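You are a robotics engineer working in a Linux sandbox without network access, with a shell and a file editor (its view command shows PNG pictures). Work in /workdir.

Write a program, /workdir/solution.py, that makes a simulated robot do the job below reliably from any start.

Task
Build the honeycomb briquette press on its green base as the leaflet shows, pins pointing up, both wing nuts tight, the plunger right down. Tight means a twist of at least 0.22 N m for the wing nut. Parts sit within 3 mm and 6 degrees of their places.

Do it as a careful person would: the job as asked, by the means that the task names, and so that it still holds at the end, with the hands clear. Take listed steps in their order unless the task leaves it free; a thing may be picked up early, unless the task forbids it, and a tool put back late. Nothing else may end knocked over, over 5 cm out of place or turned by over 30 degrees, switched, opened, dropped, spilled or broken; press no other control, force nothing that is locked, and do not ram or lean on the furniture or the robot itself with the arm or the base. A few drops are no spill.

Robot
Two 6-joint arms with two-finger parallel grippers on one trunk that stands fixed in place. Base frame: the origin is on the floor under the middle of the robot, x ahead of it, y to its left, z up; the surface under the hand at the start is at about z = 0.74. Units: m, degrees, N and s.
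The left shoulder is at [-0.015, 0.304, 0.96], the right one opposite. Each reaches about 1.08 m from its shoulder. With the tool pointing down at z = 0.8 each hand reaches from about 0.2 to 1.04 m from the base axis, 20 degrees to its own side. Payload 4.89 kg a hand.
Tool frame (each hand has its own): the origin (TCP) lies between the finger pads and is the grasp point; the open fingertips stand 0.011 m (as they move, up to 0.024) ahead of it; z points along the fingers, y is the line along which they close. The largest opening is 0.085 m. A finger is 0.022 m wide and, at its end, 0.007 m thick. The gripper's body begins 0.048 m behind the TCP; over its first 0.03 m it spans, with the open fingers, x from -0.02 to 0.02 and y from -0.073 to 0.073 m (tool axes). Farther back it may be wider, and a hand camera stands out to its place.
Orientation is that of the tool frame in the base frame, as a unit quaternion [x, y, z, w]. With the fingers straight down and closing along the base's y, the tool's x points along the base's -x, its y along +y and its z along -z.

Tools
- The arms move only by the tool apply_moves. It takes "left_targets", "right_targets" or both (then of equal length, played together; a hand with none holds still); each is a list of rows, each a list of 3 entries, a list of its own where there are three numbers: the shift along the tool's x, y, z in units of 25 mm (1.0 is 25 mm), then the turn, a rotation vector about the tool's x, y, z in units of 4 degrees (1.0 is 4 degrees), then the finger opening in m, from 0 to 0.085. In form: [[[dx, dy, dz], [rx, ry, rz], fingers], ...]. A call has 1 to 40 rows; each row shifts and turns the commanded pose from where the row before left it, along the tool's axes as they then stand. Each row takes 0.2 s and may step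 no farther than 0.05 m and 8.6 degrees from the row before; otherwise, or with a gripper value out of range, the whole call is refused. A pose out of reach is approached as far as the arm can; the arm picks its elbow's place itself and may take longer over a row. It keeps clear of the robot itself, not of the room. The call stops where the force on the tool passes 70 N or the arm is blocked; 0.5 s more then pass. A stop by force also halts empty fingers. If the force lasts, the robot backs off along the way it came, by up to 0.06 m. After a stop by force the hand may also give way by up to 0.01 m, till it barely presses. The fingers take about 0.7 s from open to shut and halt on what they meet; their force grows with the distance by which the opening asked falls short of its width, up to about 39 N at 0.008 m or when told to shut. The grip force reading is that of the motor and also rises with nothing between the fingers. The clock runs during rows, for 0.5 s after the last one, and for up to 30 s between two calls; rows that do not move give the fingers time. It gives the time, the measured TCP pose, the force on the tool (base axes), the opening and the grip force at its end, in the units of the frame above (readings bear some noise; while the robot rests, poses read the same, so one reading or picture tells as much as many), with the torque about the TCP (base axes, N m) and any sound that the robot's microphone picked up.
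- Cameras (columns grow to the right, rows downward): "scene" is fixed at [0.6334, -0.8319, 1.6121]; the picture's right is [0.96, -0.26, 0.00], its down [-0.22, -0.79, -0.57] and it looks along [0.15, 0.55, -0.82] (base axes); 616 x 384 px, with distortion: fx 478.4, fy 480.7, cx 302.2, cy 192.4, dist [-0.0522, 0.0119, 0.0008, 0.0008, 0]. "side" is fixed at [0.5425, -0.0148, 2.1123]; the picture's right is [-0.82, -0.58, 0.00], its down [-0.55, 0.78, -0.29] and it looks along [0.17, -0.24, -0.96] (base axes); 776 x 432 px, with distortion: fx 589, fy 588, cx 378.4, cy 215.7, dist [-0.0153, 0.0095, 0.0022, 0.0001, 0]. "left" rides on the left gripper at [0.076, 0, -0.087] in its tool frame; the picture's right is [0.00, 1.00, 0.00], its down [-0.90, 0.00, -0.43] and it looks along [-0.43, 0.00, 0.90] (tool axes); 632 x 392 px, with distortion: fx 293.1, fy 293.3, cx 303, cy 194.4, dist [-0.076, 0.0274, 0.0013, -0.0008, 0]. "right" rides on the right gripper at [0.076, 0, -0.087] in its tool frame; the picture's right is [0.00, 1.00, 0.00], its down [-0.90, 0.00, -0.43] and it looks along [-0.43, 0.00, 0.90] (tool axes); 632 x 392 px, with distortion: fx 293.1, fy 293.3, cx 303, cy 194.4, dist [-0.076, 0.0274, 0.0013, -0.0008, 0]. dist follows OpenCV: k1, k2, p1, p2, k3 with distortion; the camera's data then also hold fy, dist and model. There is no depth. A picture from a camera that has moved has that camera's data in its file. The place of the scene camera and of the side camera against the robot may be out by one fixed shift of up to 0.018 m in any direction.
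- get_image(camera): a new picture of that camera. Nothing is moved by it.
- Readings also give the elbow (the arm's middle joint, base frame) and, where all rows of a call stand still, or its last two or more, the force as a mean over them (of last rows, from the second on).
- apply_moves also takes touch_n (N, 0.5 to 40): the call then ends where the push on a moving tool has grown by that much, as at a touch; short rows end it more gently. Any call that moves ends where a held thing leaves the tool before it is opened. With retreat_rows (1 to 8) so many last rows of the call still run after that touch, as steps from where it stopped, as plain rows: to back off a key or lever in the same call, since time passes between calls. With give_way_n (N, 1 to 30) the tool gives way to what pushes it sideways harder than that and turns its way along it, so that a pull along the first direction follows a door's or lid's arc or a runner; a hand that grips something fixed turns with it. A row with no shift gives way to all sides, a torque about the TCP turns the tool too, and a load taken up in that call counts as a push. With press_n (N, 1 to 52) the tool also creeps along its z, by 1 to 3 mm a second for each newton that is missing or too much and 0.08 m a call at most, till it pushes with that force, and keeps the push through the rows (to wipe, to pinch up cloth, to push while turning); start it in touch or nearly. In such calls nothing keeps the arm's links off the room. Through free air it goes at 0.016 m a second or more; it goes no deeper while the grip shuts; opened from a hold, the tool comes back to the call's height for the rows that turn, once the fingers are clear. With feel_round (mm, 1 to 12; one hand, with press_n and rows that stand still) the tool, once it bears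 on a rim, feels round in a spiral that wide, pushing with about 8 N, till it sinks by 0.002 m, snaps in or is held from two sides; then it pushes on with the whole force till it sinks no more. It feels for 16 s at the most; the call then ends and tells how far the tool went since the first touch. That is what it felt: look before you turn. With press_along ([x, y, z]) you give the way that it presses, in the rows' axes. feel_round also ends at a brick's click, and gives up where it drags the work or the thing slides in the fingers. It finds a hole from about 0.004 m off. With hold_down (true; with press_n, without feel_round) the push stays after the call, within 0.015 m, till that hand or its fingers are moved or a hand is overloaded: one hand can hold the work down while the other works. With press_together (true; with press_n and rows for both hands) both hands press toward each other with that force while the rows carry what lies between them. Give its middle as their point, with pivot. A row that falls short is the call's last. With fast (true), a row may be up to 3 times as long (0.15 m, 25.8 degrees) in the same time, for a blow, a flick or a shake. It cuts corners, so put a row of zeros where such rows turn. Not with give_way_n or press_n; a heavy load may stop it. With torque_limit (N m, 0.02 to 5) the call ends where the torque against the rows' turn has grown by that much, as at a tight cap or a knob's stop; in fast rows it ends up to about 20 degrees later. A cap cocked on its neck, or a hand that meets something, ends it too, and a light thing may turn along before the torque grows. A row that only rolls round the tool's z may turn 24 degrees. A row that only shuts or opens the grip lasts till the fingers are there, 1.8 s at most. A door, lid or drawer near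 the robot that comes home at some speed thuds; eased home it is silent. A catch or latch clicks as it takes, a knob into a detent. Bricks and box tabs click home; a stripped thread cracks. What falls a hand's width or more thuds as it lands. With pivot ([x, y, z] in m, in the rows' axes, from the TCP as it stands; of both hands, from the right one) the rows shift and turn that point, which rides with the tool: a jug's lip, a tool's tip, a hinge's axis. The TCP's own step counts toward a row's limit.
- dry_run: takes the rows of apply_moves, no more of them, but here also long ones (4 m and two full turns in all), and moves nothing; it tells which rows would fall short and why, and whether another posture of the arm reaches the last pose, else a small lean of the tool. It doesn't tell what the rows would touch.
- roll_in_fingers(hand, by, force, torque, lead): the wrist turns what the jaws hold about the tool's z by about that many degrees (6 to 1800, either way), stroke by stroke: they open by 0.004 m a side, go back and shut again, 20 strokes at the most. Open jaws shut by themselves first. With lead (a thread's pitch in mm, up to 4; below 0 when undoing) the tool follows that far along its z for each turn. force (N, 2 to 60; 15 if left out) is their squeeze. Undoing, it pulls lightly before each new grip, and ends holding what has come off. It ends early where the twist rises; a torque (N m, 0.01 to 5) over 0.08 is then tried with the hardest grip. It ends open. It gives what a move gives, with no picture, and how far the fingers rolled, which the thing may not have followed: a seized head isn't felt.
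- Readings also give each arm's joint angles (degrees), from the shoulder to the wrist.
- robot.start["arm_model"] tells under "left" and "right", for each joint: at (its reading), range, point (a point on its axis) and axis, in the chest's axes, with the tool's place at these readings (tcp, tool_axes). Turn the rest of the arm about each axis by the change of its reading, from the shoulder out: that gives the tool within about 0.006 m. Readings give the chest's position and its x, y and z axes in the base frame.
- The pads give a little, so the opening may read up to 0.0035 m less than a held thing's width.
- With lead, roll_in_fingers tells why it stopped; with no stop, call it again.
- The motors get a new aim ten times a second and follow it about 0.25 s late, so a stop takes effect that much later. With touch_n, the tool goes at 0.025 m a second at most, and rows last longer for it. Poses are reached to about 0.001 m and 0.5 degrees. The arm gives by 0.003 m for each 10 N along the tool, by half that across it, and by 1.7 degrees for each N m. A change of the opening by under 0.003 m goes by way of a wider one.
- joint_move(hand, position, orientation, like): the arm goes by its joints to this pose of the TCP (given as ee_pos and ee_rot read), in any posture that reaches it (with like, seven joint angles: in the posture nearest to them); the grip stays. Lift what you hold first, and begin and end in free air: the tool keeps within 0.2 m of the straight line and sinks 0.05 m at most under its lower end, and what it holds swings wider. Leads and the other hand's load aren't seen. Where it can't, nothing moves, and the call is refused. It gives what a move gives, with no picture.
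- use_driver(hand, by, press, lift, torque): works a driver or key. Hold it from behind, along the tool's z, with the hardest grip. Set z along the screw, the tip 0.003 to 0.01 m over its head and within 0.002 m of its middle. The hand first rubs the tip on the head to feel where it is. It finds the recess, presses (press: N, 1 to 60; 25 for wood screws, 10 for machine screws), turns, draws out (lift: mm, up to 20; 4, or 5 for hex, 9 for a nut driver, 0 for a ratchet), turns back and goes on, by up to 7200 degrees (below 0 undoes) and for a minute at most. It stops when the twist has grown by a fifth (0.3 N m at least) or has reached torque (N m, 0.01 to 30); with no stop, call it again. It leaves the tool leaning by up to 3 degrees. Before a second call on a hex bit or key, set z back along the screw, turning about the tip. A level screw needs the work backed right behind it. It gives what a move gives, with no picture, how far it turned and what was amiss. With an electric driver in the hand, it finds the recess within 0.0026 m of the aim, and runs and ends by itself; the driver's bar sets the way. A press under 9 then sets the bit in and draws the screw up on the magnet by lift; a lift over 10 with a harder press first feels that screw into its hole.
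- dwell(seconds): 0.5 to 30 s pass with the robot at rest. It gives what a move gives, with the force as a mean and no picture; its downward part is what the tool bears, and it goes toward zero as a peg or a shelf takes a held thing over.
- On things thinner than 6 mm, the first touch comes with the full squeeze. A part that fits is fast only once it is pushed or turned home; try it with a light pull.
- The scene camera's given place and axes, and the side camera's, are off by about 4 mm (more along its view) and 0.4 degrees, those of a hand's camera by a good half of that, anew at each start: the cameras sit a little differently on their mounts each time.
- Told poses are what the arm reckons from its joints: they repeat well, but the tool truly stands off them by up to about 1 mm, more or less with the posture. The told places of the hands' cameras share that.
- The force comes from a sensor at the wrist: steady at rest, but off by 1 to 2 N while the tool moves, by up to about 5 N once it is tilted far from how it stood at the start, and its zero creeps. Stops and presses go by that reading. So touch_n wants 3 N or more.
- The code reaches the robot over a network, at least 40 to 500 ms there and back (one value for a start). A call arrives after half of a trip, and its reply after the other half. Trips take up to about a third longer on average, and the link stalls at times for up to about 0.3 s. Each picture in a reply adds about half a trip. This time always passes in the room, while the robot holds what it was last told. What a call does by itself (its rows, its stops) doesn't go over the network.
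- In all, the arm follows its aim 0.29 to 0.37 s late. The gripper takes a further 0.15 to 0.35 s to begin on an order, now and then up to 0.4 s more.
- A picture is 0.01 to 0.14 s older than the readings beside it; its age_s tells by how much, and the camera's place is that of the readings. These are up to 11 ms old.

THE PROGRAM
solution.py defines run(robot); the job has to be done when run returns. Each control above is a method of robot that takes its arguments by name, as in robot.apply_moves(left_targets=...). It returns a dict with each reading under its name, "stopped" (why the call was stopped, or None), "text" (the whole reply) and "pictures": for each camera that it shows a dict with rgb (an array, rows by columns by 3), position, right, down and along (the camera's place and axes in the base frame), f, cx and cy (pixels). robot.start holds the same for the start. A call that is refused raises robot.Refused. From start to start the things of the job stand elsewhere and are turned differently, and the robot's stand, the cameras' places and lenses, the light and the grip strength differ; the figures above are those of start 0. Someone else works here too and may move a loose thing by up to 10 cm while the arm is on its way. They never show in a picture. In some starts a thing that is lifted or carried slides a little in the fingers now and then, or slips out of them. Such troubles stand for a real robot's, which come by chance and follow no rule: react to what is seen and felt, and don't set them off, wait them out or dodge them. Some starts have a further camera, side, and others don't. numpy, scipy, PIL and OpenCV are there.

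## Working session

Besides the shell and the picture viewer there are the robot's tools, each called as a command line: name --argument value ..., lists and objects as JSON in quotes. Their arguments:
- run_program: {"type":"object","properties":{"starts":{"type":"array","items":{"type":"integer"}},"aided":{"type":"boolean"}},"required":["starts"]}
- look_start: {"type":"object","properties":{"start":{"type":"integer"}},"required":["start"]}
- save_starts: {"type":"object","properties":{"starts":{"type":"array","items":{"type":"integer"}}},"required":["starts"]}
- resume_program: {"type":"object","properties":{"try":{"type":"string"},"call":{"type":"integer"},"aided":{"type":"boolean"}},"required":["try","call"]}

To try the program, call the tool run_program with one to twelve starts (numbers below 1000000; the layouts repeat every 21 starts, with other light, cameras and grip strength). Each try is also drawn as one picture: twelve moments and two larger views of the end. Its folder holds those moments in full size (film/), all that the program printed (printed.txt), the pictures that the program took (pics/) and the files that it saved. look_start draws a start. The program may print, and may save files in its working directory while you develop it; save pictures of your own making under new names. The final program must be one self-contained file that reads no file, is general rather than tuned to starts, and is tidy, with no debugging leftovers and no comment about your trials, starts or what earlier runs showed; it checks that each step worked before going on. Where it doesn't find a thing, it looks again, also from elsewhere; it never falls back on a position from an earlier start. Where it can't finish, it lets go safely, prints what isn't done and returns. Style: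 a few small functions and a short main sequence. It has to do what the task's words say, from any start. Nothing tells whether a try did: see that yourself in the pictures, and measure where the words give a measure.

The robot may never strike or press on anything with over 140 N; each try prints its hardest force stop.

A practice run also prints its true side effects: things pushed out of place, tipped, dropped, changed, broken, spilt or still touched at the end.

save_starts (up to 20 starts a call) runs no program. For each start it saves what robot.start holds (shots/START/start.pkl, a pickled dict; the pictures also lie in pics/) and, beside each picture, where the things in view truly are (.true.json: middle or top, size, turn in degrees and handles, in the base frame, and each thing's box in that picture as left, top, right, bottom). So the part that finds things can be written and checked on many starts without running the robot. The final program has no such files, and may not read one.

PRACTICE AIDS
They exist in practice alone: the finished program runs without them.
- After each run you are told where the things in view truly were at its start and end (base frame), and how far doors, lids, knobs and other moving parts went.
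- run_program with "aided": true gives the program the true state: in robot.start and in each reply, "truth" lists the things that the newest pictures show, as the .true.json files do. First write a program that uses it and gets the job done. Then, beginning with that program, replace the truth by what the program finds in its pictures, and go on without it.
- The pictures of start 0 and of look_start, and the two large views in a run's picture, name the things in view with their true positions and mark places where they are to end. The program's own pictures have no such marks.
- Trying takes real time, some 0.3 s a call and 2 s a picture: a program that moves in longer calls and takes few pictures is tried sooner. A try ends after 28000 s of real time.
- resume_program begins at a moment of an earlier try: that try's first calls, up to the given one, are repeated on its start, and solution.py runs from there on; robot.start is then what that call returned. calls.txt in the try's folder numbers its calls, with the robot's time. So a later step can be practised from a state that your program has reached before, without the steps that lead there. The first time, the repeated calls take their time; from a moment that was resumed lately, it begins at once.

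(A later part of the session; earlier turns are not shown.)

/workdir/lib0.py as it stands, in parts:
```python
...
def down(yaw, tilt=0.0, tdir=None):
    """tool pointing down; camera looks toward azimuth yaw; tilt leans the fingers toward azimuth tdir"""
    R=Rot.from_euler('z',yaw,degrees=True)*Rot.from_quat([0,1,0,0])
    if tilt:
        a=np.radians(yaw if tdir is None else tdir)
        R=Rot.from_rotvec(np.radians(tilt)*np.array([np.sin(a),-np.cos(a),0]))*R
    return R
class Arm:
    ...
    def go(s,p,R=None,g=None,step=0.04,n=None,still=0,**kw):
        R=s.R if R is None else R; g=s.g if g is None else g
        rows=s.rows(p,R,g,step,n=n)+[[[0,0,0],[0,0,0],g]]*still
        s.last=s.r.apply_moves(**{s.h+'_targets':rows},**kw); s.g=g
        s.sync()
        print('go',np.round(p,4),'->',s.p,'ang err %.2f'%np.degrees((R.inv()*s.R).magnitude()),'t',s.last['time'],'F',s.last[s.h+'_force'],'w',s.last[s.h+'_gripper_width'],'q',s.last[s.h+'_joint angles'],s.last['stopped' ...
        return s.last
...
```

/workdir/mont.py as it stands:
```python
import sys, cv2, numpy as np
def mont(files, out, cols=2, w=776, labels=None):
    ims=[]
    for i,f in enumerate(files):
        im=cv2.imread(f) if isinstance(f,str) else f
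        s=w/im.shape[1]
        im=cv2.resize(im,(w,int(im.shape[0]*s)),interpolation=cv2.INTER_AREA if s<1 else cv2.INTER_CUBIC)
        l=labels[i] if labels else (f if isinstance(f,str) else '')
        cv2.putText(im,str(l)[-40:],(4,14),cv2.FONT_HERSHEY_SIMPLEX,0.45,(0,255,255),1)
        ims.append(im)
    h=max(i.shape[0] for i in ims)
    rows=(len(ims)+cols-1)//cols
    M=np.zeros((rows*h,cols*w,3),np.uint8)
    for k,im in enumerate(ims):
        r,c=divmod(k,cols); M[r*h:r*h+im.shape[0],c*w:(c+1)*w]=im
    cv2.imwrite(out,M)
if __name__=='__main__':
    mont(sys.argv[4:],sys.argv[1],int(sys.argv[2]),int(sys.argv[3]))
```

```bash
cd /workdir/runs/003_start0; head -48 printed.txt | cut -c1-200; python3 ../../mont.py ../../v/g.png 2 950 g0.png g1.png g2.png g3.png g4.png f12.png; python3 ../../mont.py ../../v/n.png 2 950 n1.png n2.png n3.png low45.png; python3 ../../mont.py ../../v/c.png 3 632 c1.png c2.png c3.png p1.png pin1.png pin2.png pin3.png pl1.png pl2.png r1.png r2.png cal45.png
```

```text
go [ 0.6  -0.3   1.08] -> [ 0.6    -0.2993  1.0793] ang err 0.16 t 1.8 F [-0.3, -0.1, -0.4] w 0.0851 q [-1.4, 6.7, 0.0, 92.1, 98.8, 90.1, -1.4] None []
go [ 0.6    -0.2993  1.0793] -> [ 0.5997 -0.2998  1.0794] ang err 0.26 t 2.8 F [-0.2, 0.0, -0.2] w 0.0851 q [-1.5, 6.6, 0.0, 92.3, 99.0, 90.0, -1.5] None []
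[0.0, 1.0, 0.0, 0.001]
go [ 0.5997 -0.2998  1.0794] -> [ 0.5997 -0.2997  1.0794] ang err 0.11 t 3.8 F [-0.1, -0.2, -0.2] w 0.0851 q [-1.5, 6.6, 0.0, 92.3, 99.0, 90.0, -1.5] None []
[0.0, 1.0, 0.0, 0.0]
go [ 0.5997 -0.2997  1.0794] -> [ 0.5997 -0.2998  1.0794] ang err 0.11 t 4.8 F [-0.2, -0.1, -0.2] w 0.0851 q [-1.5, 6.6, 0.0, 92.3, 99.0, 90.0, -1.5] None []
[0.0, 1.0, 0.0, 0.001]
--- small steps
go [ 0.6002 -0.2998  1.0794] -> [ 0.5997 -0.2998  1.0794] ang err 0.11 t 5.8 F [-0.3, 0.1, -0.2] w 0.0851 q [-1.5, 6.6, 0.0, 92.3, 99.0, 90.0, -1.5] None []
go [ 0.6002 -0.2998  1.0794] -> [ 0.6007 -0.3     1.0793] ang err 0.00 t 6.9 F [-0.1, 0.0, -0.1] w 0.0851 q [-1.5, 6.7, 0.0, 92.2, 98.9, 90.0, -1.5] None []
go [ 0.6012 -0.3     1.0793] -> [ 0.6007 -0.3     1.0794] ang err 0.11 t 7.9 F [-0.2, 0.1, 0.0] w 0.0851 q [-1.5, 6.7, 0.0, 92.2, 98.9, 90.0, -1.5] None []
go [ 0.6007 -0.2997  1.0794] -> [ 0.6007 -0.3     1.0794] ang err 0.11 t 9.3 F [-0.1, 0.1, -0.1] w 0.0851 q [-1.5, 6.7, 0.0, 92.2, 98.9, 90.0, -1.5] None []
go [ 0.6007 -0.2997  1.0794] -> [ 0.6009 -0.2991  1.0795] ang err 0.00 t 10.7 F [-0.1, 0.1, -0.4] w 0.0851 q [-1.4, 6.8, 0.0, 92.1, 98.9, 90.0, -1.4] None []
go [ 0.6009 -0.2988  1.0795] -> [ 0.6009 -0.2991  1.0795] ang err 0.00 t 12.1 F [0.0, -0.1, -0.3] w 0.0851 q [-1.4, 6.8, 0.0, 92.1, 98.9, 90.0, -1.4] None []
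go [ 0.58   -0.1113  1.1813] -> [ 0.5625 -0.1054  1.1784] ang err 9.07 t 15.9 F [-0.5, 0.0, -1.6] w 0.0851 q [19.7, 15.4, 0.0, 93.7, 144.7, 38.1, -43.5] stopped in row 16 (left hand): the arm was bloc
go [ 0.6  -0.3   1.08] -> [ 0.5995 -0.3005  1.0789] ang err 0.30 t 19.8 F [0.2, 0.3, 0.3] w 0.0851 q [-1.5, 6.6, 0.0, 92.5, 99.3, 90.0, -91.6] None []
go [ 0.6  -0.3   1.08] -> [ 0.5998 -0.2999  1.0797] ang err 0.26 t 21.9 F [0.1, 0.2, -0.2] w 0.0 q [-1.4, 6.9, 0.0, 91.9, 98.6, 90.1, -91.4] None []
go [ 0.6  -0.3   1.08] -> [ 0.5998 -0.2999  1.08  ] ang err 0.11 t 28.5 F [-0.1, -0.2, -0.5] w 0.0122 q [-1.5, 6.7, 0.0, 92.2, 98.9, 89.9, 88.5] None []
go [ 0.6  -0.3   1.08] -> [ 0.6003 -0.2997  1.0802] ang err 0.63 t 33.3 F [-0.2, -0.2, -0.3] w 0.0122 q [-1.5, 6.7, 0.0, 92.2, 99.0, 89.9, -1.0] None []
go [0.474 0.    1.1  ] -> [4.7500e-01 3.0000e-04 1.0993e+00] ang err 0.26 t 37.1 F [0.4, -0.4, 0.6] w 0.0851 q [32.1, 11.4, 0.0, 83.8, 95.2, 89.8, 32.1] None []
go [ 0.6  -0.3   1.08] -> [ 0.6005 -0.2999  1.0794] ang err 0.67 t 38.8 F [-0.6, 0.0, -0.1] w 0.0851 q [-1.4, 7.0, 0.0, 91.7, 98.3, 90.3, -1.8] None []
go [ 0.808 -0.37   1.   ] -> [ 0.8075 -0.3706  1.0004] ang err 0.26 t 43.8 F [-0.1, 0.2, 0.1] w 0.0851 q [-6.5, 35.9, 0.0, 63.2, 99.3, 90.1, 128.4] None []
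go [ 0.808 -0.37   0.91 ] -> [ 0.8073 -0.3692  0.9108] ang err 0.52 t 45.6 F [-0.1, -0.6, -0.2] w 0.0851 q [-6.5, 39.4, 0.0, 70.8, 109.9, 89.7, 128.7] None []
go [ 0.808 -0.37   0.91 ] -> [ 0.8081 -0.3704  0.9096] ang err 0.12 t 47.0 F [0.0, 0.4, 0.2] w 0.0851 q [-6.4, 39.5, 0.0, 70.9, 110.5, 90.1, 128.4] None []
go [ 0.808 -0.37   0.91 ] -> [ 0.8082 -0.37    0.9104] ang err 0.27 t 49.7 F [0.1, 0.2, 0.1] w 0.0851 q [-6.5, 39.4, 0.0, 71.0, 110.6, 90.0, 83.4] None []
go [ 0.808 -0.37   0.91 ] -> [ 0.8082 -0.37    0.9096] ang err 0.27 t 51.1 F [-0.5, -0.1, -0.2] w 0.0851 q [-6.5, 39.7, 0.0, 70.5, 109.8, 90.0, 83.4] None []
go [ 0.808 -0.37   0.91 ] -> [ 0.8083 -0.3702  0.9103] ang err 0.21 t 53.8 F [-0.2, -0.3, -0.1] w 0.0851 q [-6.4, 39.4, 0.0, 70.9, 110.4, 90.1, 38.8] None []
go [ 0.808 -0.37   0.91 ] -> [ 0.8086 -0.369   0.9101] ang err 0.35 t 55.2 F [-0.3, -0.3, 0.0] w 0.0851 q [-6.4, 39.5, 0.0, 70.8, 110.4, 90.1, 38.4] None []
go [ 0.808 -0.37   0.91 ] -> [ 0.8071 -0.3706  0.9101] ang err 0.41 t 57.9 F [-0.2, 0.4, 0.1] w 0.0851 q [-6.5, 39.5, 0.0, 70.8, 109.9, 90.0, -6.3] None []
go [ 0.808 -0.37   0.91 ] -> [ 0.8083 -0.3697  0.91  ] ang err 0.34 t 59.3 F [-0.1, -0.2, 0.1] w 0.0851 q [-6.4, 39.4, 0.0, 71.0, 110.6, 90.1, -6.2] None []
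go [ 0.808 -0.37   0.91 ] -> [ 0.8072 -0.3702  0.9097] ang err 0.23 t 62.2 F [-0.4, 0.3, 0.2] w 0.0851 q [-6.5, 39.2, 0.0, 71.3, 110.7, 89.9, -51.5] None []
go [ 0.808 -0.37   0.91 ] -> [ 0.8083 -0.3698  0.9099] ang err 0.26 t 63.6 F [0.0, 0.0, -0.1] w 0.0851 q [-6.5, 39.6, 0.0, 70.5, 109.8, 89.8, -51.5] None []
go [ 0.808 -0.37   0.91 ] -> [ 0.8083 -0.3698  0.91  ] ang err 0.16 t 66.3 F [-0.4, -0.2, -0.1] w 0.0851 q [-6.4, 39.5, 0.0, 70.8, 110.3, 90.0, -96.6] None []
go [ 0.808 -0.37   0.91 ] -> [ 0.8083 -0.3698  0.91  ] ang err 0.16 t 67.7 F [-0.4, 0.1, 0.0] w 0.0851 q [-6.5, 39.5, 0.0, 70.8, 110.3, 90.0, -96.6] None []
go [ 0.808 -0.37   0.91 ] -> [ 0.8071 -0.3704  0.9102] ang err 0.03 t 70.4 F [-0.4, 0.1, -0.2] w 0.0851 q [-6.5, 39.3, 0.0, 71.0, 110.4, 90.0, -141.5] None []
go [ 0.808 -0.37   0.91 ] -> [ 0.8085 -0.3697  0.91  ] ang err 0.18 t 71.8 F [-0.2, -0.2, 0.3] w 0.0851 q [-6.4, 39.5, 0.0, 70.7, 110.2, 90.0, -141.4] None []
go [ 0.808 -0.37   0.91 ] -> [ 0.8085 -0.3698  0.91  ] ang err 0.14 t 75.7 F [-0.5, 0.2, -0.1] w 0.0851 q [-6.4, 39.5, 0.0, 70.8, 110.4, 90.0, -51.4] None []
go [ 0.808 -0.37   0.83 ] -> [ 0.8078 -0.3697  0.8298] ang err 0.14 t 77.5 F [0.2, -0.1, 0.3] w 0.0851 q [-6.5, 44.1, 0.0, 75.4, 119.6, 90.0, -51.4] None []
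go [ 0.808 -0.37   0.93 ] -> [ 0.8081 -0.3709  0.9302] ang err 0.42 t 79.6 F [-0.6, -0.4, 0.1] w 0.0851 q [-6.6, 38.6, 0.0, 69.2, 107.6, 89.9, -52.0] None []
go [ 0.808 -0.37   0.93 ] -> [ 0.8084 -0.3709  0.9304] ang err 0.20 t 84.6 F [-0.2, 0.3, -0.1] w 0.0851 q [-6.6, 38.5, 0.0, 69.4, 108.0, 89.9, 83.6] None []
go [ 0.86 -0.52  0.93] -> [ 0.8601 -0.5202  0.9289] ang err 0.31 t 86.6 F [-0.6, 0.4, 0.2] w 0.0851 q [-16.8, 47.1, 0.0, 54.3, 101.2, 89.8, 102.1] None []
go [ 0.887 -0.553  0.8  ] -> [ 0.8862 -0.5529  0.8004] ang err 0.42 t 88.6 F [-0.6, 0.4, 0.2] w 0.0399 q [-18.3, 58.1, 0.0, 53.1, 111.2, 90.3, 101.1] None []
go [ 0.887 -0.553  0.77 ] -> [ 0.8876 -0.5532  0.7695] ang err 0.27 t 90.3 F [-0.2, 0.0, 0.0] w 0.0399 q [-18.4, 60.3, 0.0, 53.7, 114.0, 89.7, 100.4] None []
go [ 0.887 -0.553  0.93 ] -> [ 0.8867 -0.5528  0.9302] ang err 0.18 t 92.8 F [-0.6, 0.2, -0.3] w 0.0399 q [-18.4, 52.5, 0.0, 44.3, 96.8, 89.7, 100.5] None []
go [ 0.85 -0.47  0.93] -> [ 0.8499 -0.4697  0.9295] ang err 0.26 t 95.0 F [-0.4, -0.4, 0.1] w 0.0399 q [-13.3, 44.6, 0.0, 58.7, 103.4, 90.1, 142.9] None []
go [ 0.832 -0.473  0.785] -> [ 0.8322 -0.4737  0.7856] ang err 0.26 t 97.0 F [-0.7, -0.3, 0.2] w 0.0399 q [-13.9, 50.3, 0.0, 71.0, 121.4, 90.1, 142.3] None []
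go [ 0.832 -0.473  0.95 ] -> [ 0.832  -0.4728  0.9501] ang err 0.37 t 99.5 F [-0.7, -0.1, -0.2] w 0.0851 q [-13.9, 41.4, 0.0, 61.3, 102.4, 90.1, 142.1] None []
go [ 0.85 -0.37  0.95] -> [ 0.8502 -0.3697  0.9496] ang err 0.23 t 104.9 F [0.0, -0.7, 0.1] w 0.0851 q [-6.1, 43.9, 0.0, 57.0, 101.1, 89.9, -6.1] None []
```

View /workdir/v/g.png

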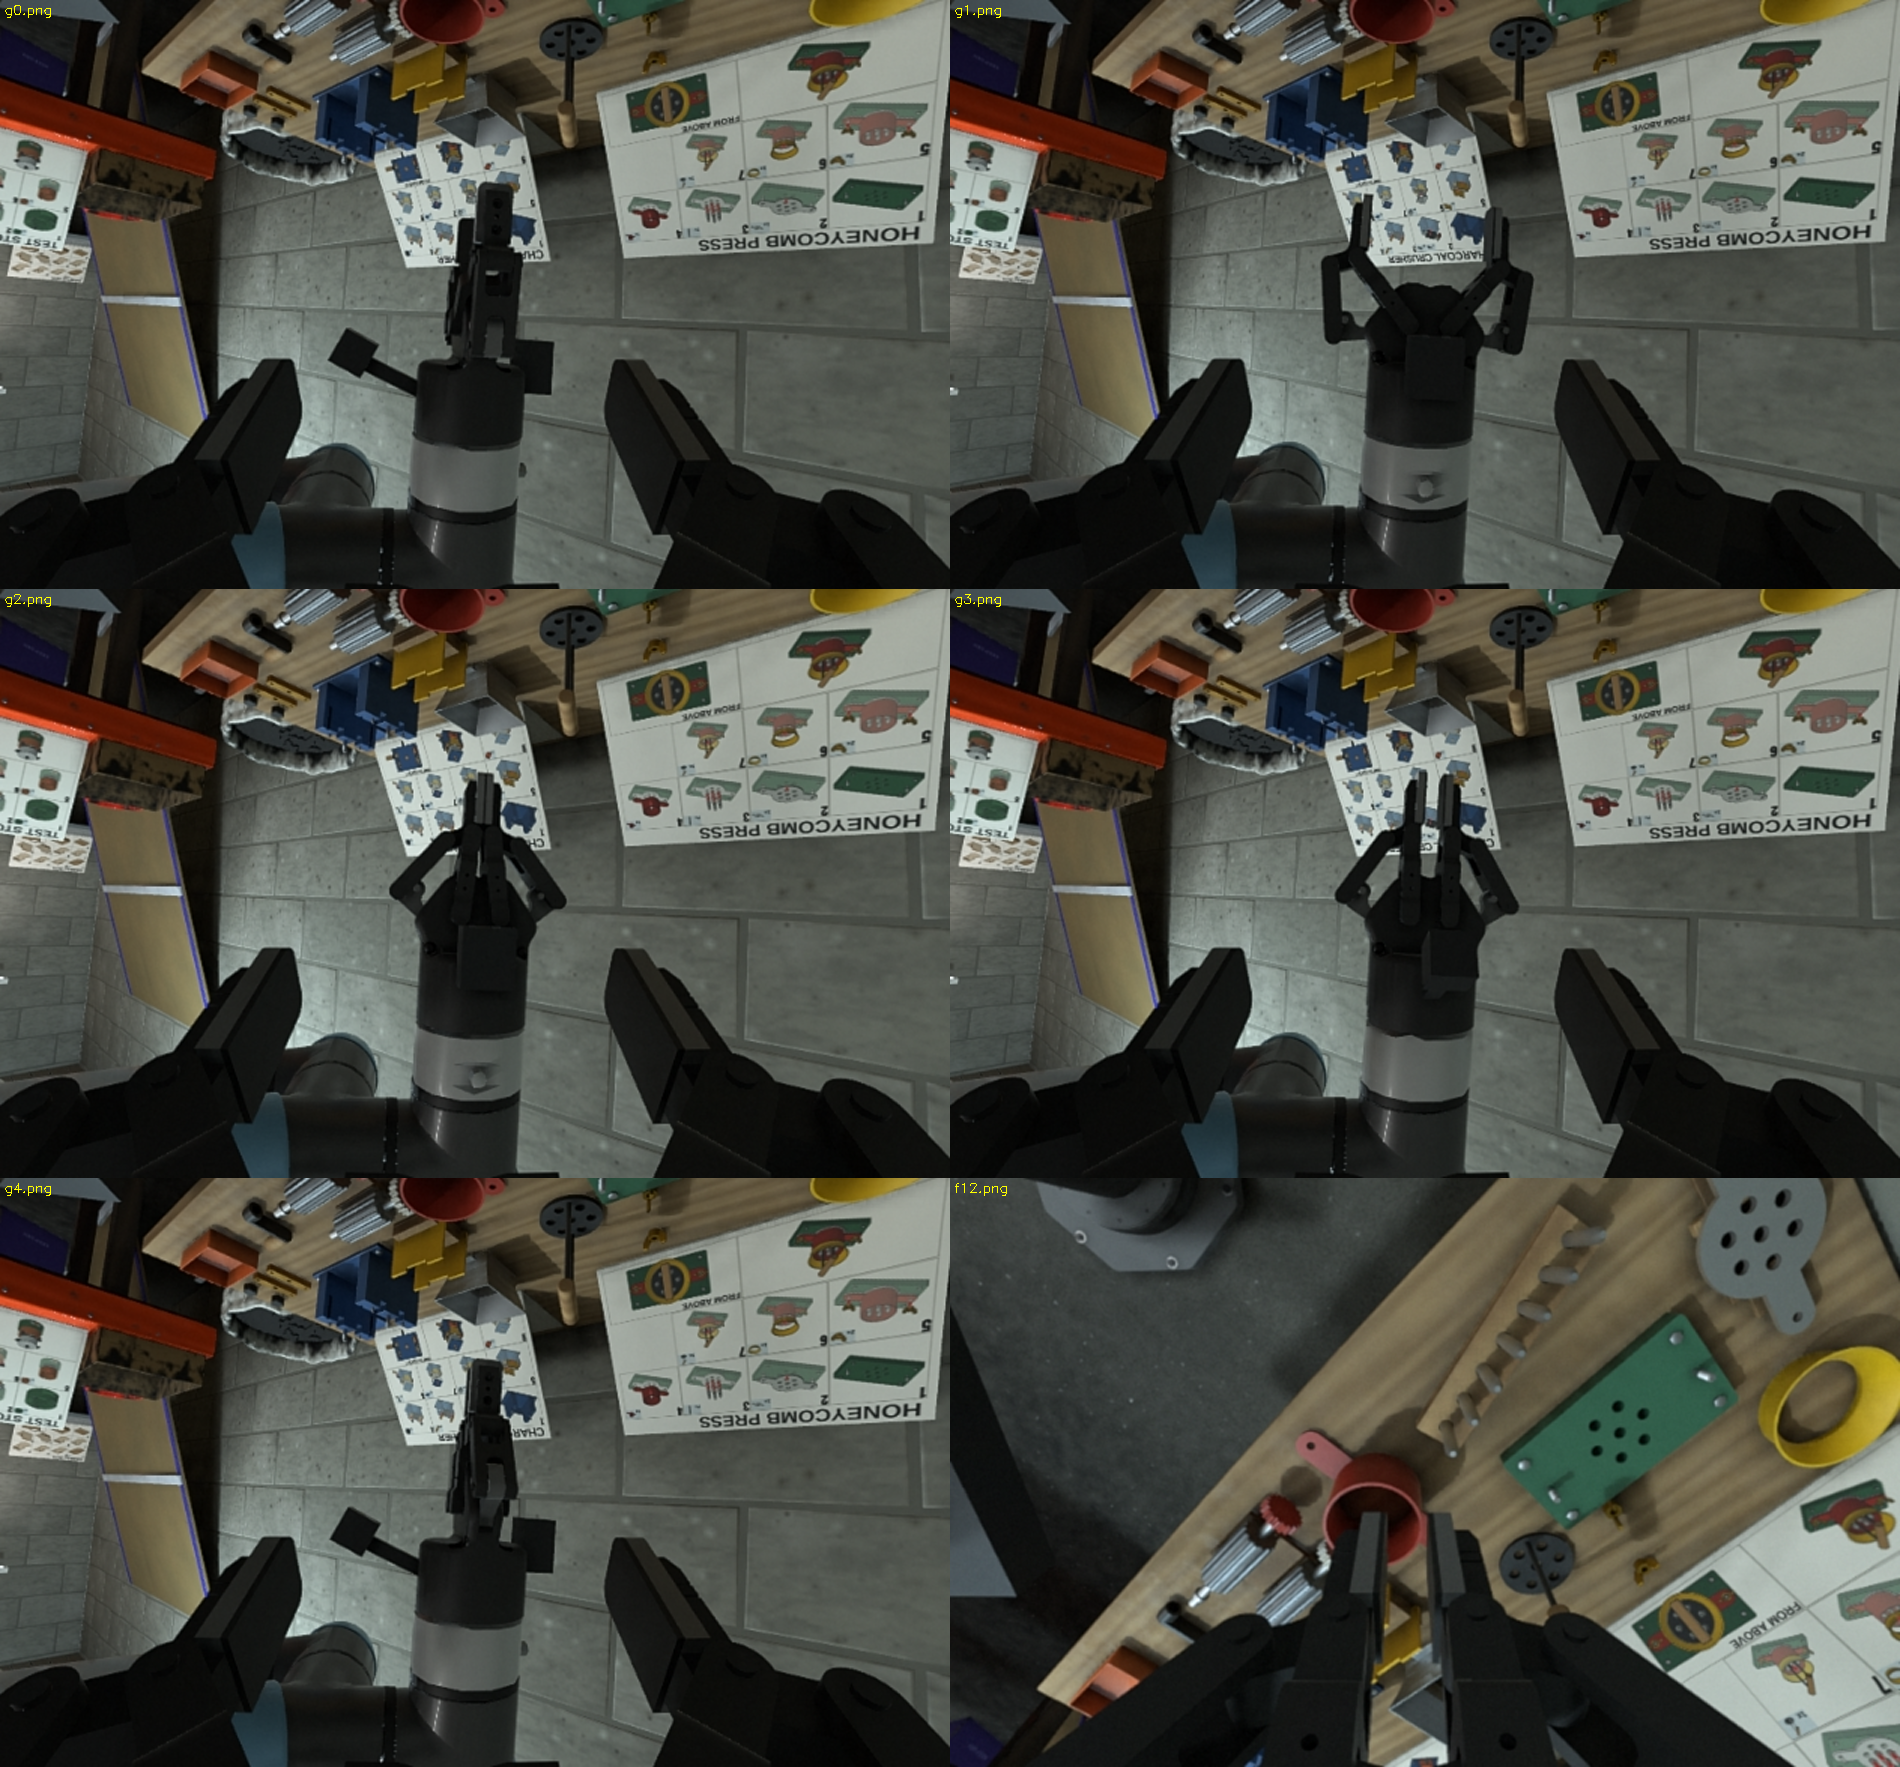

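View /workdir/v/n.png

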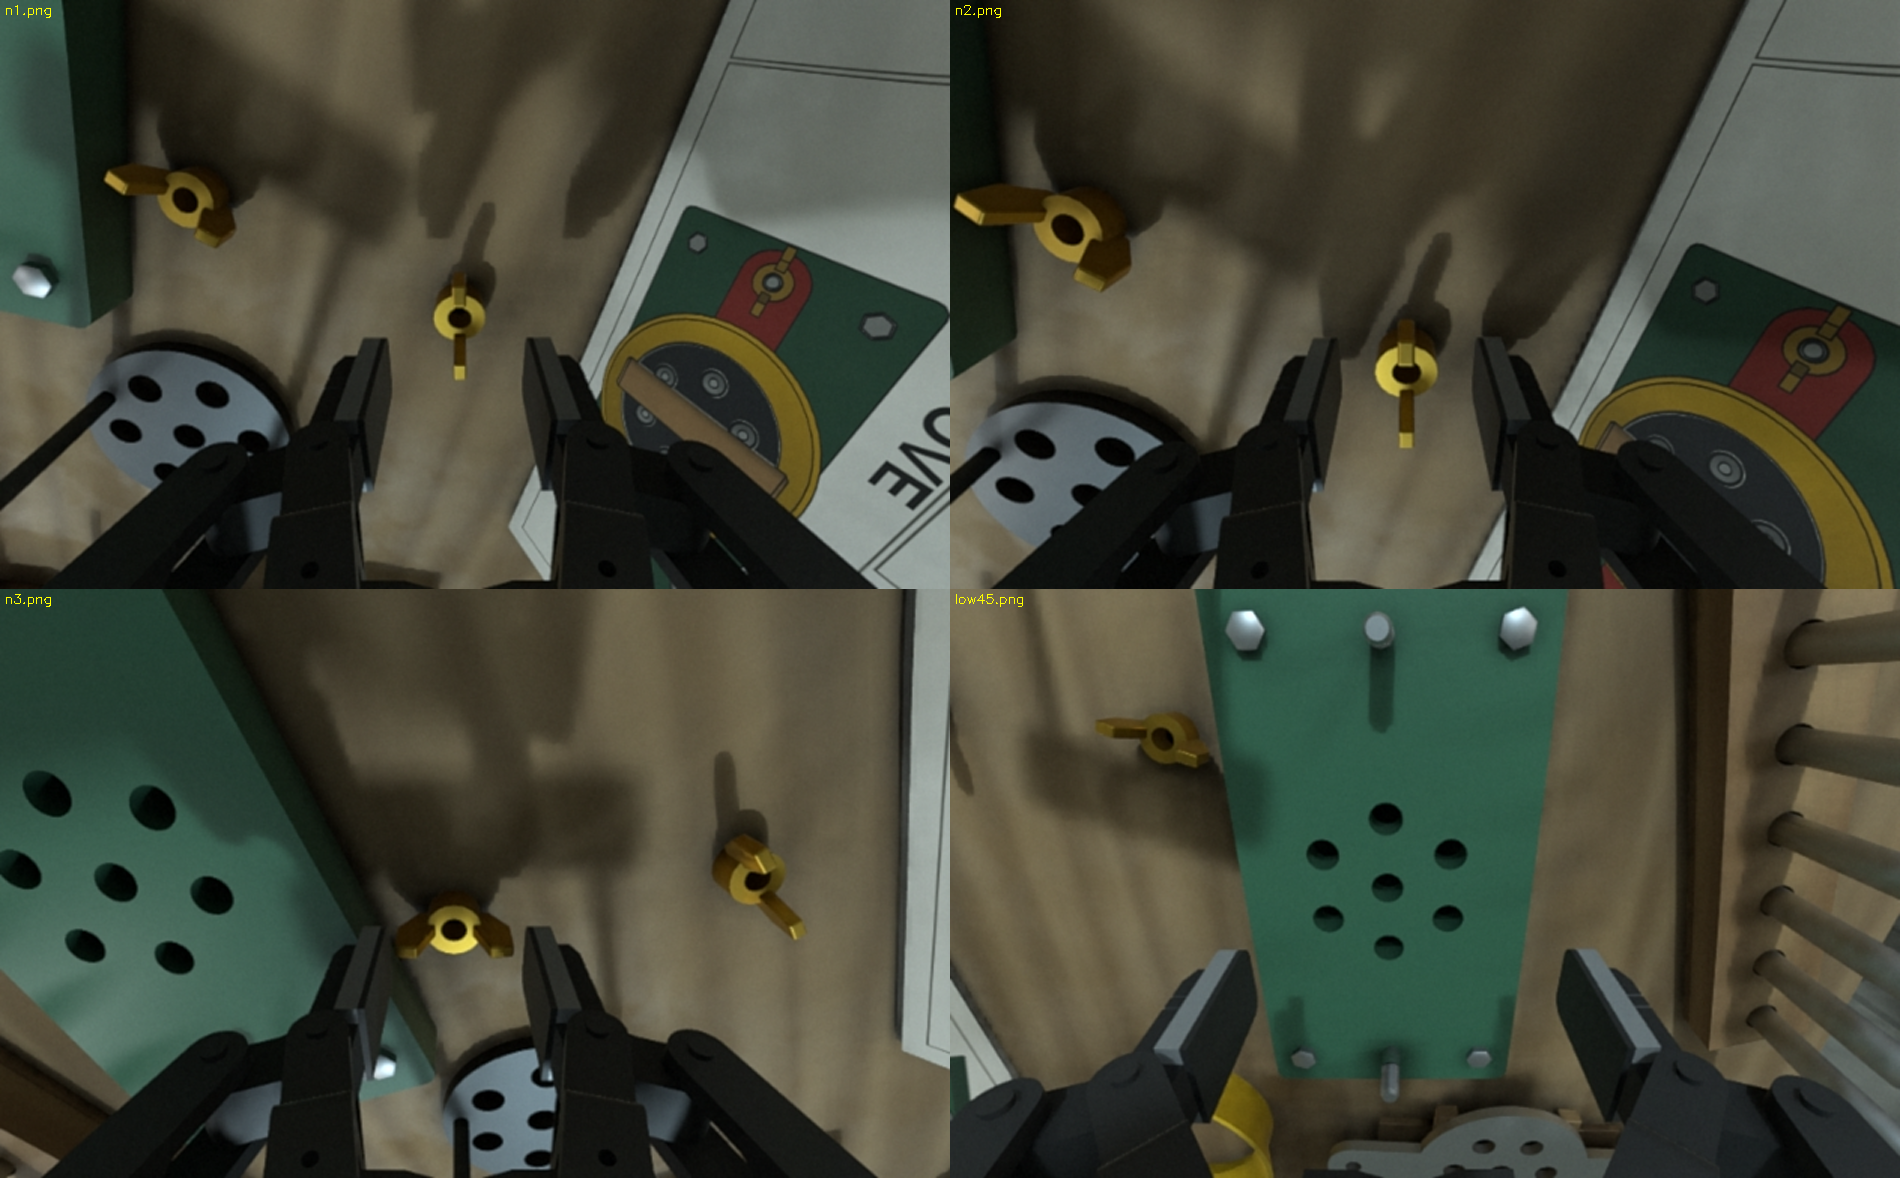

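View /workdir/v/c.png

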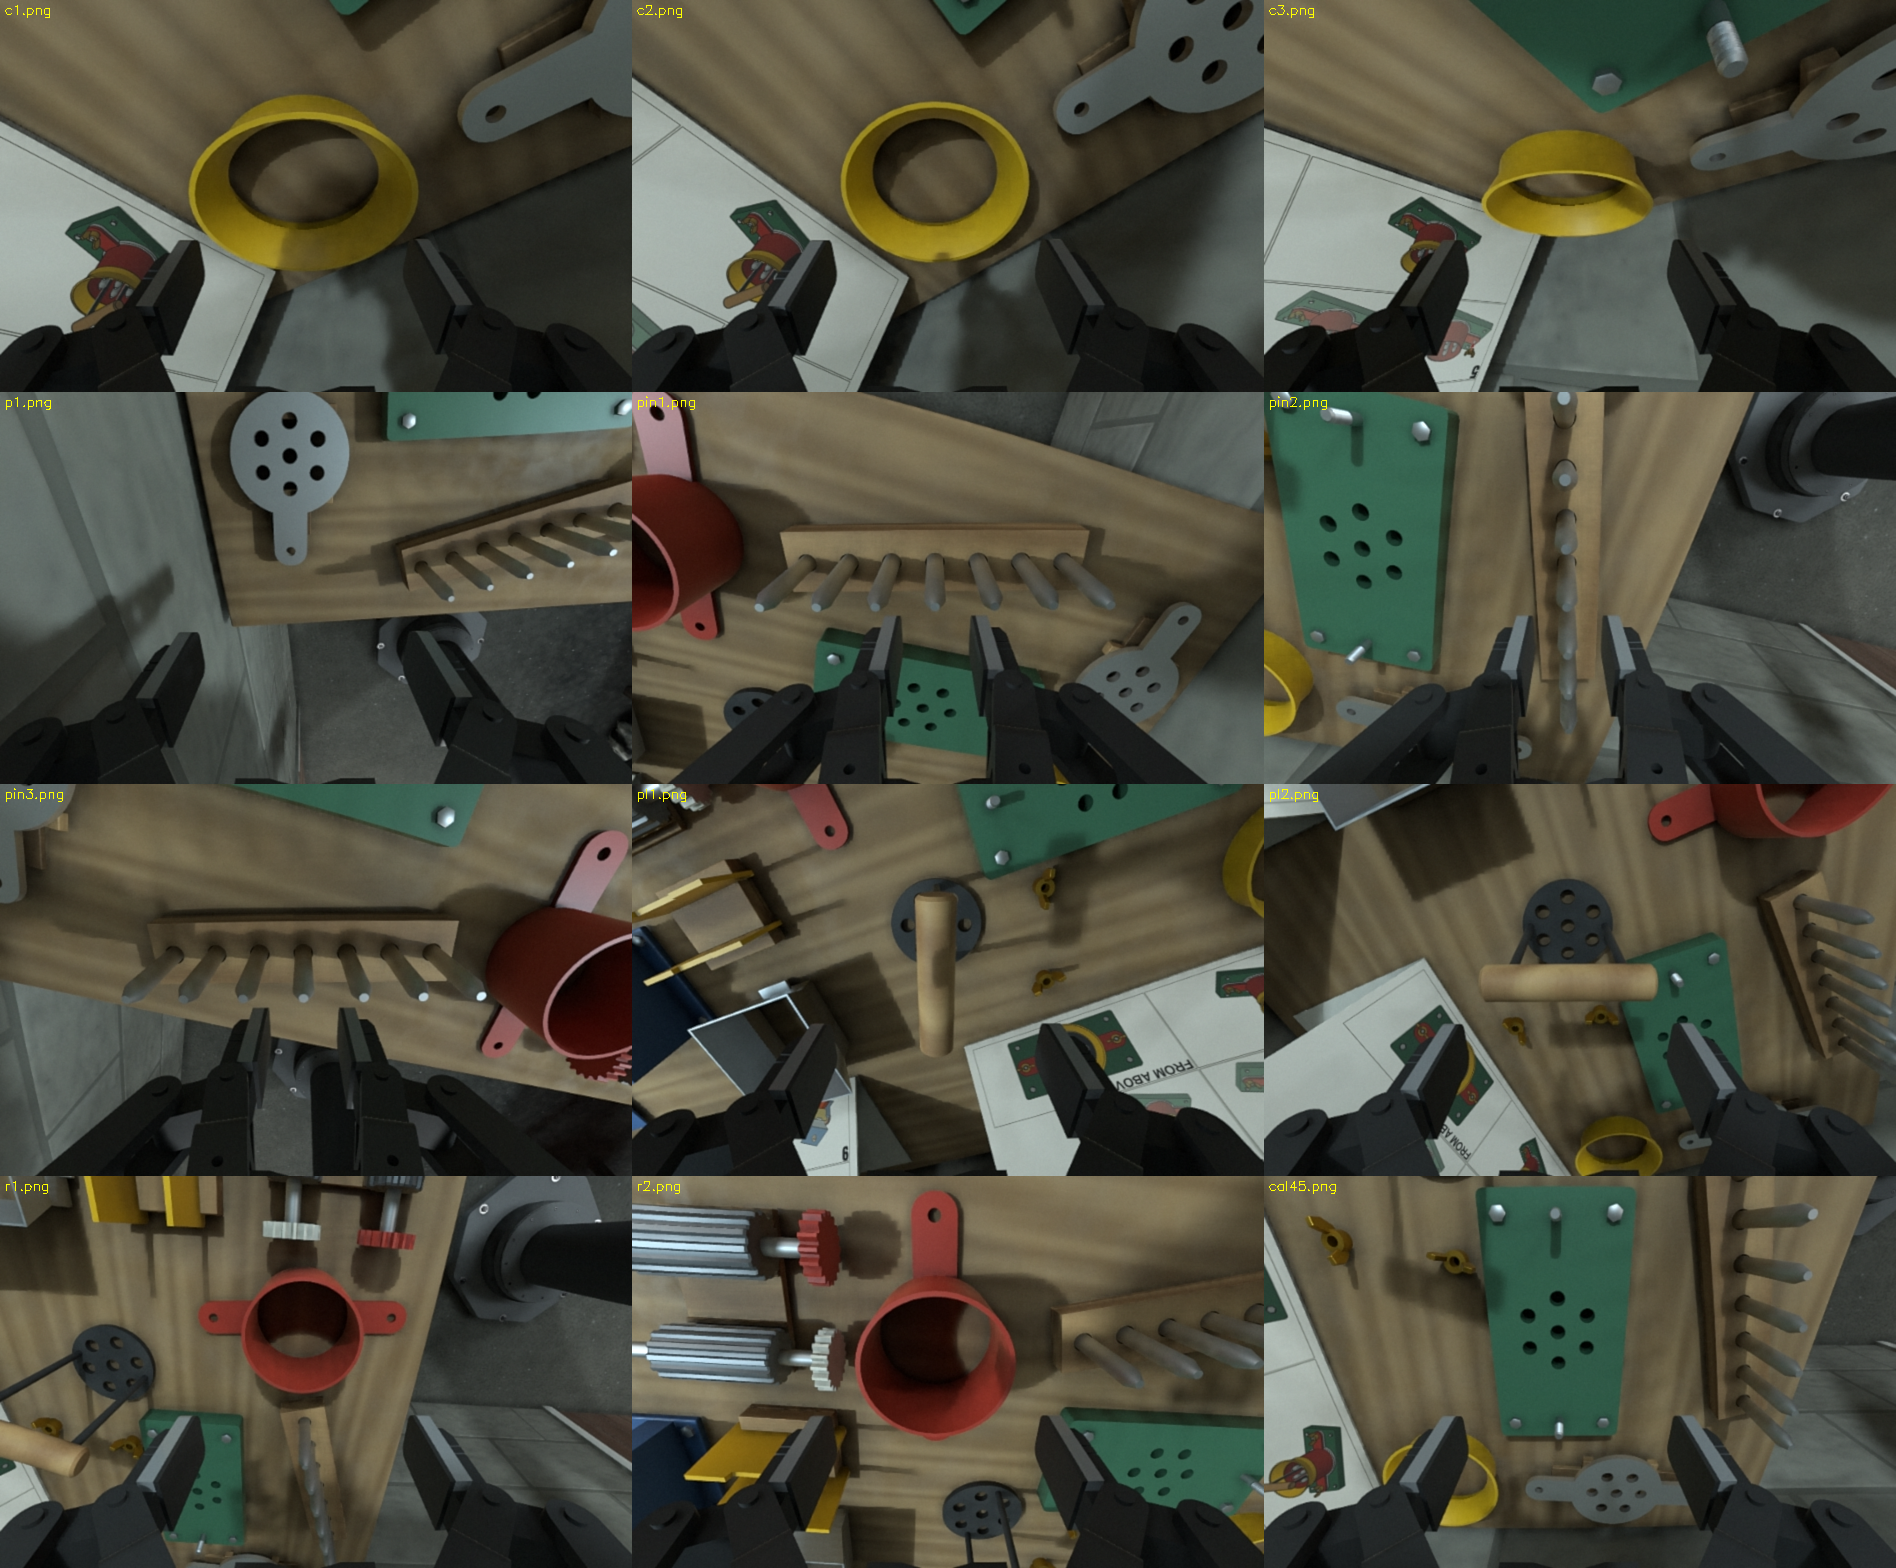

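```bash
cd /workdir; grep -h stopped runs/003_start0/printed.txt | cut -c150-600; python3 - <<'E'
import pickle,numpy as np,glob
from scipy.spatial.transform import Rotation as Rot
np.set_printoptions(precision=4,suppress=True,linewidth=150)
for f in sorted(glob.glob('runs/003_start0/cal*.pkl')):
    d=pickle.load(open(f,'rb')); p=d['pic']; R=Rot.from_quat(d['q'])
    print(f[-10:],R.inv().apply(p['position']-d['p']),R.inv().apply(p['right']),R.inv().apply(p['along']),p['age_s'])
for s in range(8):
    st=pickle.load(open(f'shots/{s}/start.pkl','rb')); p=st['pictures']['right']; R=Rot.from_quat(st['right_ee_rot'])
    print(s,R.inv().apply(p['position']-np.array(st['right_ee_pos'])),R.inv().apply(p['right']),R.inv().apply(p['along']),p['f'],p['cx'],p['cy'],p['dist'])
E
cat lib0.py > solution.py; cat >> solution.py <<'E'
def run(robot):
    a=Arm(robot)
    np.set_printoptions(precision=2,suppress=True,linewidth=150)
    a.go([0.808,-0.37,0.95],down(0),still=2)
    p0=a.p.copy(); cmd=np.zeros(3)
    def step(d,still=0,**kw):
        nonlocal cmd
        cmd=cmd+np.array(d,float)
        rows=[[[-d[0]/25,d[1]/25,-d[2]/25],[0,0,0],0.085]]+[[[0,0,0],[0,0,0],0.085]]*still
        r=robot.apply_moves(right_targets=rows,**kw)
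        m=(np.array(r['right_ee_pos'])-p0)*1000
        print('cmd',cmd,'meas',m,'diff',m-cmd,r['right_ee_rot'],r['right_joint angles'],r['time'])
    for i in range(3): step([0,0,0])
    print('y ramp')
    for i in range(14): step([0,0.25,0])
    print('back')
    for i in range(14): step([0,-0.25,0])
    print('x ramp')
    for i in range(14): step([0.25,0,0])
    print('back')
    for i in range(14): step([-0.25,0,0])
    print('z ramp')
    for i in range(10): step([0,0,-0.25])
    print('big')
    for i in range(4):
        step([0,0,-30]); step([0,0,0]); step([0,0,30]); step([0,0,0],still=5)
    print('touch')
    for i in range(3):
        step([0,0,-20],touch_n=5); step([0,0,20],touch_n=5)
    print('dwell')
    for i in range(3):
        r=robot.dwell(seconds=2); print(r['right_ee_pos'],r['right_force'],r['right_ft_torque'])
    print(robot.dry_run(right_targets=[[[-10,0,0],[0,0,0],0.085]]))
    print([x for x in dir(robot) if not x.startswith('_')])
E
```

```text
.5] stopped in row 16 (left hand): the arm was blocked (forearm on something outside); the commanded pose is now the measured one []
al-135.pkl [ 0.0757 -0.0004 -0.0874] [0.0037 1.     0.0004] [-0.4311  0.0012  0.9022] 0.125
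cal-45.pkl [ 0.0758  0.0001 -0.0875] [0.0003 0.9999 0.0023] [-0.4297 -0.0019  0.903 ] 0.108
cal-90.pkl [ 0.0757 -0.0002 -0.0875] [0.0025 1.     0.0024] [-0.4304 -0.0011  0.9026] 0.105
0/cal0.pkl [ 0.076  -0.0003 -0.0875] [0.0019 1.     0.0005] [-0.4289  0.0003  0.9033] 0.12
cal135.pkl [ 0.0758  0.0003 -0.0875] [ 0.0026  1.     -0.0001] [-0.4316  0.0012  0.9021] 0.106
/cal45.pkl [ 0.0759  0.0001 -0.0875] [ 0.0012  1.     -0.0026] [-0.4287  0.003   0.9035] 0.1
/cal90.pkl [ 0.0755  0.0002 -0.0876] [ 0.0021  1.     -0.0019] [-0.4299  0.0026  0.9029] 0.103
0 [ 0.0761 -0.0001 -0.0874] [0.0017 1.     0.001 ] [-0.4296 -0.0001  0.903 ] 293.1 303.0 194.4 [-0.076   0.0274  0.0013 -0.0008  0.    ]
1 [ 0.0751  0.0001 -0.0876] [0.001  1.     0.0004] [-0.429   0.0001  0.9033] 293.1 303.0 194.4 [-0.076   0.0274  0.0013 -0.0008  0.    ]
2 [ 0.0756  0.0002 -0.0875] [0.0012 1.     0.0013] [-0.4307 -0.0006  0.9024] 293.1 303.0 194.4 [-0.076   0.0274  0.0013 -0.0008  0.    ]
3 [ 0.0756  0.0002 -0.0874] [-0.0002  1.     -0.001 ] [-0.4303  0.0008  0.9026] 293.1 303.0 194.4 [-0.076   0.0274  0.0013 -0.0008  0.    ]
4 [ 0.076   0.0004 -0.0875] [-0.0004  1.      0.0013] [-0.4294 -0.0014  0.9032] 293.1 303.0 194.4 [-0.076   0.0274  0.0013 -0.0008  0.    ]
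5 [ 0.0755 -0.0001 -0.0874] [-0.0014  1.      0.0001] [-0.4302 -0.0008  0.9028] 293.1 303.0 194.4 [-0.076   0.0274  0.0013 -0.0008  0.    ]
6 [ 0.0759 -0.0002 -0.0873] [-0.0009  1.      0.0001] [-0.4301 -0.0004  0.9028] 293.1 303.0 194.4 [-0.076   0.0274  0.0013 -0.0008  0.    ]
7 [ 0.0758 -0.0002 -0.0872] [-0.0001  1.     -0.0005] [-0.4303  0.0005  0.9026] 293.1 303.0 194.4 [-0.076   0.0274  0.0013 -0.0008  0.    ]
```

run_program --starts '[0]'

```text
start 0: the program ran to its end; ended at 111 s after 96 calls; force stops 0; side effects: none; picture: runs/004_start0/film.png
truly, at the start (base frame, m): lifting plate middle [0.904, -0.194, 0.757], turned -49.0 degrees; core pin middle [0.737, -0.202, 0.789], turned -121.0 degrees; core pin middle [0.72, -0.23, 0.789], turned -121.0 degrees; core pin middle [0.704, -0.258, 0.789], turned -121.0 degrees; core pin middle [0.688, -0.285, 0.789], turned -121.0 degrees; core pin middle [0.672, -0.313, 0.789], turned -121.0 degrees; core pin middle [0.655, -0.34, 0.789], turned -121.0 degrees; core pin middle [0.639, -0.368, 0.789], turned -121.0 degrees; red press barrel middle [0.568, -0.453, 0.775], turned -41.0 degrees; yellow filling collar middle [1.022, -0.346, 0.757], turned -137.0 degrees; black plunger middle [0.756, -0.549, 0.811], turned -155.0 degrees; wing nut middle [0.887, -0.553, 0.752], turned -119.0 degrees; wing nut middle [0.832, -0.473, 0.752], turned -66.0 degrees; red geared roller middle [0.409, -0.523, 0.769], turned -45.0 degrees; white geared roller middle [0.472, -0.57, 0.769], turned 135.0 degrees; roller cradle middle [0.441, -0.546, 0.746], turned -135.0 degrees
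truly, at the end (base frame, m): lifting plate middle [0.904, -0.194, 0.757], turned -49.0 degrees; core pin middle [0.737, -0.202, 0.789], turned -121.0 degrees; core pin middle [0.72, -0.23, 0.789], turned -121.0 degrees; core pin middle [0.704, -0.258, 0.789], turned -121.0 degrees; core pin middle [0.688, -0.285, 0.789], turned -121.0 degrees; core pin middle [0.672, -0.313, 0.789], turned -121.0 degrees; core pin middle [0.655, -0.34, 0.789], turned -121.0 degrees; core pin middle [0.639, -0.368, 0.789], turned -121.0 degrees; red press barrel middle [0.568, -0.453, 0.775], turned -41.0 degrees; yellow filling collar middle [1.022, -0.346, 0.757], turned -137.0 degrees; black plunger middle [0.756, -0.549, 0.811], turned -155.0 degrees; wing nut middle [0.887, -0.553, 0.752], turned -119.0 degrees; wing nut middle [0.832, -0.473, 0.752], turned -66.0 degrees; pin block middle [0.688, -0.285, 0.752], turned -121.0 degrees; plate rest middle [0.904, -0.194, 0.747], turned -139.0 degrees; press leaflet middle [1.063, -0.581, 0.873], turned -133.0 degrees
f [ 0.2 -0.5  0.9] [0.0, 1.0, 0.0, 0.0] [-6.5, 39.0, 0.0, 70.3, 109.3, 90.0, -6.5] 84.2
cmd [  0.    0.  -32.5] meas [  0.1  -0.5 -31.6] diff [ 0.1 -0.5  0.9] [0.0, 1.0, 0.0, 0.001] [-6.5, 39.0, 0.0, 70.3, 109.4, 90.0, -6.5] 85.3
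cmd [ 0.   0.  -2.5] meas [ 0.2 -0.3 -2. ] diff [ 0.2 -0.3  0.5] [0.0, 1.0, 0.0, 0.001] [-6.5, 37.7, 0.0, 68.0, 105.8, 90.0, -6.5] 86.3
cmd [ 0.   0.  -2.5] meas [ 0.3 -0.2 -1.9] diff [ 0.3 -0.2  0.6] [0.0, 1.0, 0.0, 0.0] [-6.5, 37.7, 0.0, 68.0, 105.7, 90.0, -6.5] 88.3
cmd [  0.    0.  -32.5] meas [  0.6  -0.4 -31.3] diff [ 0.6 -0.4  1.2] [0.0, 1.0, 0.0, 0.0] [-6.5, 39.0, 0.0, 70.2, 109.3, 90.0, -6.5] 89.3
cmd [  0.    0.  -32.5] meas [  0.5  -0.4 -31.5] diff [ 0.5 -0.4  1. ] [0.0, 1.0, 0.0, 0.001] [-6.5, 39.0, 0.0, 70.3, 109.4, 90.0, -6.5] 90.3
cmd [ 0.   0.  -2.5] meas [ 0.2 -0.3 -2.2] diff [ 0.2 -0.3  0.3] [0.0, 1.0, 0.0, 0.001] [-6.5, 37.7, 0.0, 68.0, 105.7, 90.0, -6.5] 91.3
cmd [ 0.   0.  -2.5] meas [ 0.3 -0.3 -2. ] diff [ 0.3 -0.3  0.5] [0.0, 1.0, 0.0, 0.0] [-6.5, 37.7, 0.0, 67.9, 105.7, 90.0, -6.5] 93.3
touch
cmd [  0.    0.  -22.5] meas [  0.3  -0.4 -21.8] diff [ 0.3 -0.4  0.7] [0.0, 1.0, 0.0, 0.0] [-6.5, 38.6, 0.0, 69.5, 108.1, 90.0, -6.5] 95.0
cmd [ 0.   0.  -2.5] meas [ 0.5 -0.2 -2.1] diff [ 0.5 -0.2  0.4] [0.0, 1.0, 0.0, 0.001] [-6.5, 37.7, 0.0, 67.9, 105.7, 90.0, -6.5] 96.6
cmd [  0.    0.  -22.5] meas [  0.1  -0.4 -22.1] diff [ 0.1 -0.4  0.4] [0.0, 1.0, 0.0, 0.0] [-6.5, 38.5, 0.0, 69.7, 108.2, 90.0, -6.5] 98.2
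cmd [ 0.   0.  -2.5] meas [ 0.2 -0.2 -1.4] diff [ 0.2 -0.2  1.1] [0.0, 1.0, 0.0, 0.001] [-6.5, 37.6, 0.0, 68.0, 105.7, 90.0, -6.5] 99.8
cmd [  0.    0.  -22.5] meas [  0.2  -0.3 -21.7] diff [ 0.2 -0.3  0.8] [0.0, 1.0, 0.0, 0.0] [-6.5, 38.5, 0.0, 69.6, 108.1, 90.0, -6.5] 101.4
cmd [ 0.   0.  -2.5] meas [ 0.2 -0.4 -1.3] diff [ 0.2 -0.4  1.2] [0.0, 1.0, 0.0, 0.001] [-6.5, 37.7, 0.0, 68.0, 105.7, 90.0, -6.5] 103.0
dwell
[0.8079, -0.3708, 0.9491] [-0.3, -0.1, -0.1] [0.01, -0.05, 0.0]
[0.8079, -0.3708, 0.9491] [-0.2, -0.4, 0.0] [0.05, -0.04, -0.01]
[0.8079, -0.3708, 0.9491] [-0.3, -0.2, -0.2] [0.02, -0.06, -0.01]
{'stopped': None, 'text': 'right hand would fall short: row 1 (row 1: joint 3 at its end (1 is at the shoulder); short by 0.105 m and 0.0 degrees; no clear posture reaches the last pose from here)', 'right hand would fall short': 'row 1 (row 1: joint 3 at its end (1 is at the shoulder); short by 0.105 m and 0.0 degrees; no clear posture reaches the last pose from here)', 'pictures': {}}
['Refused', 'start']
```

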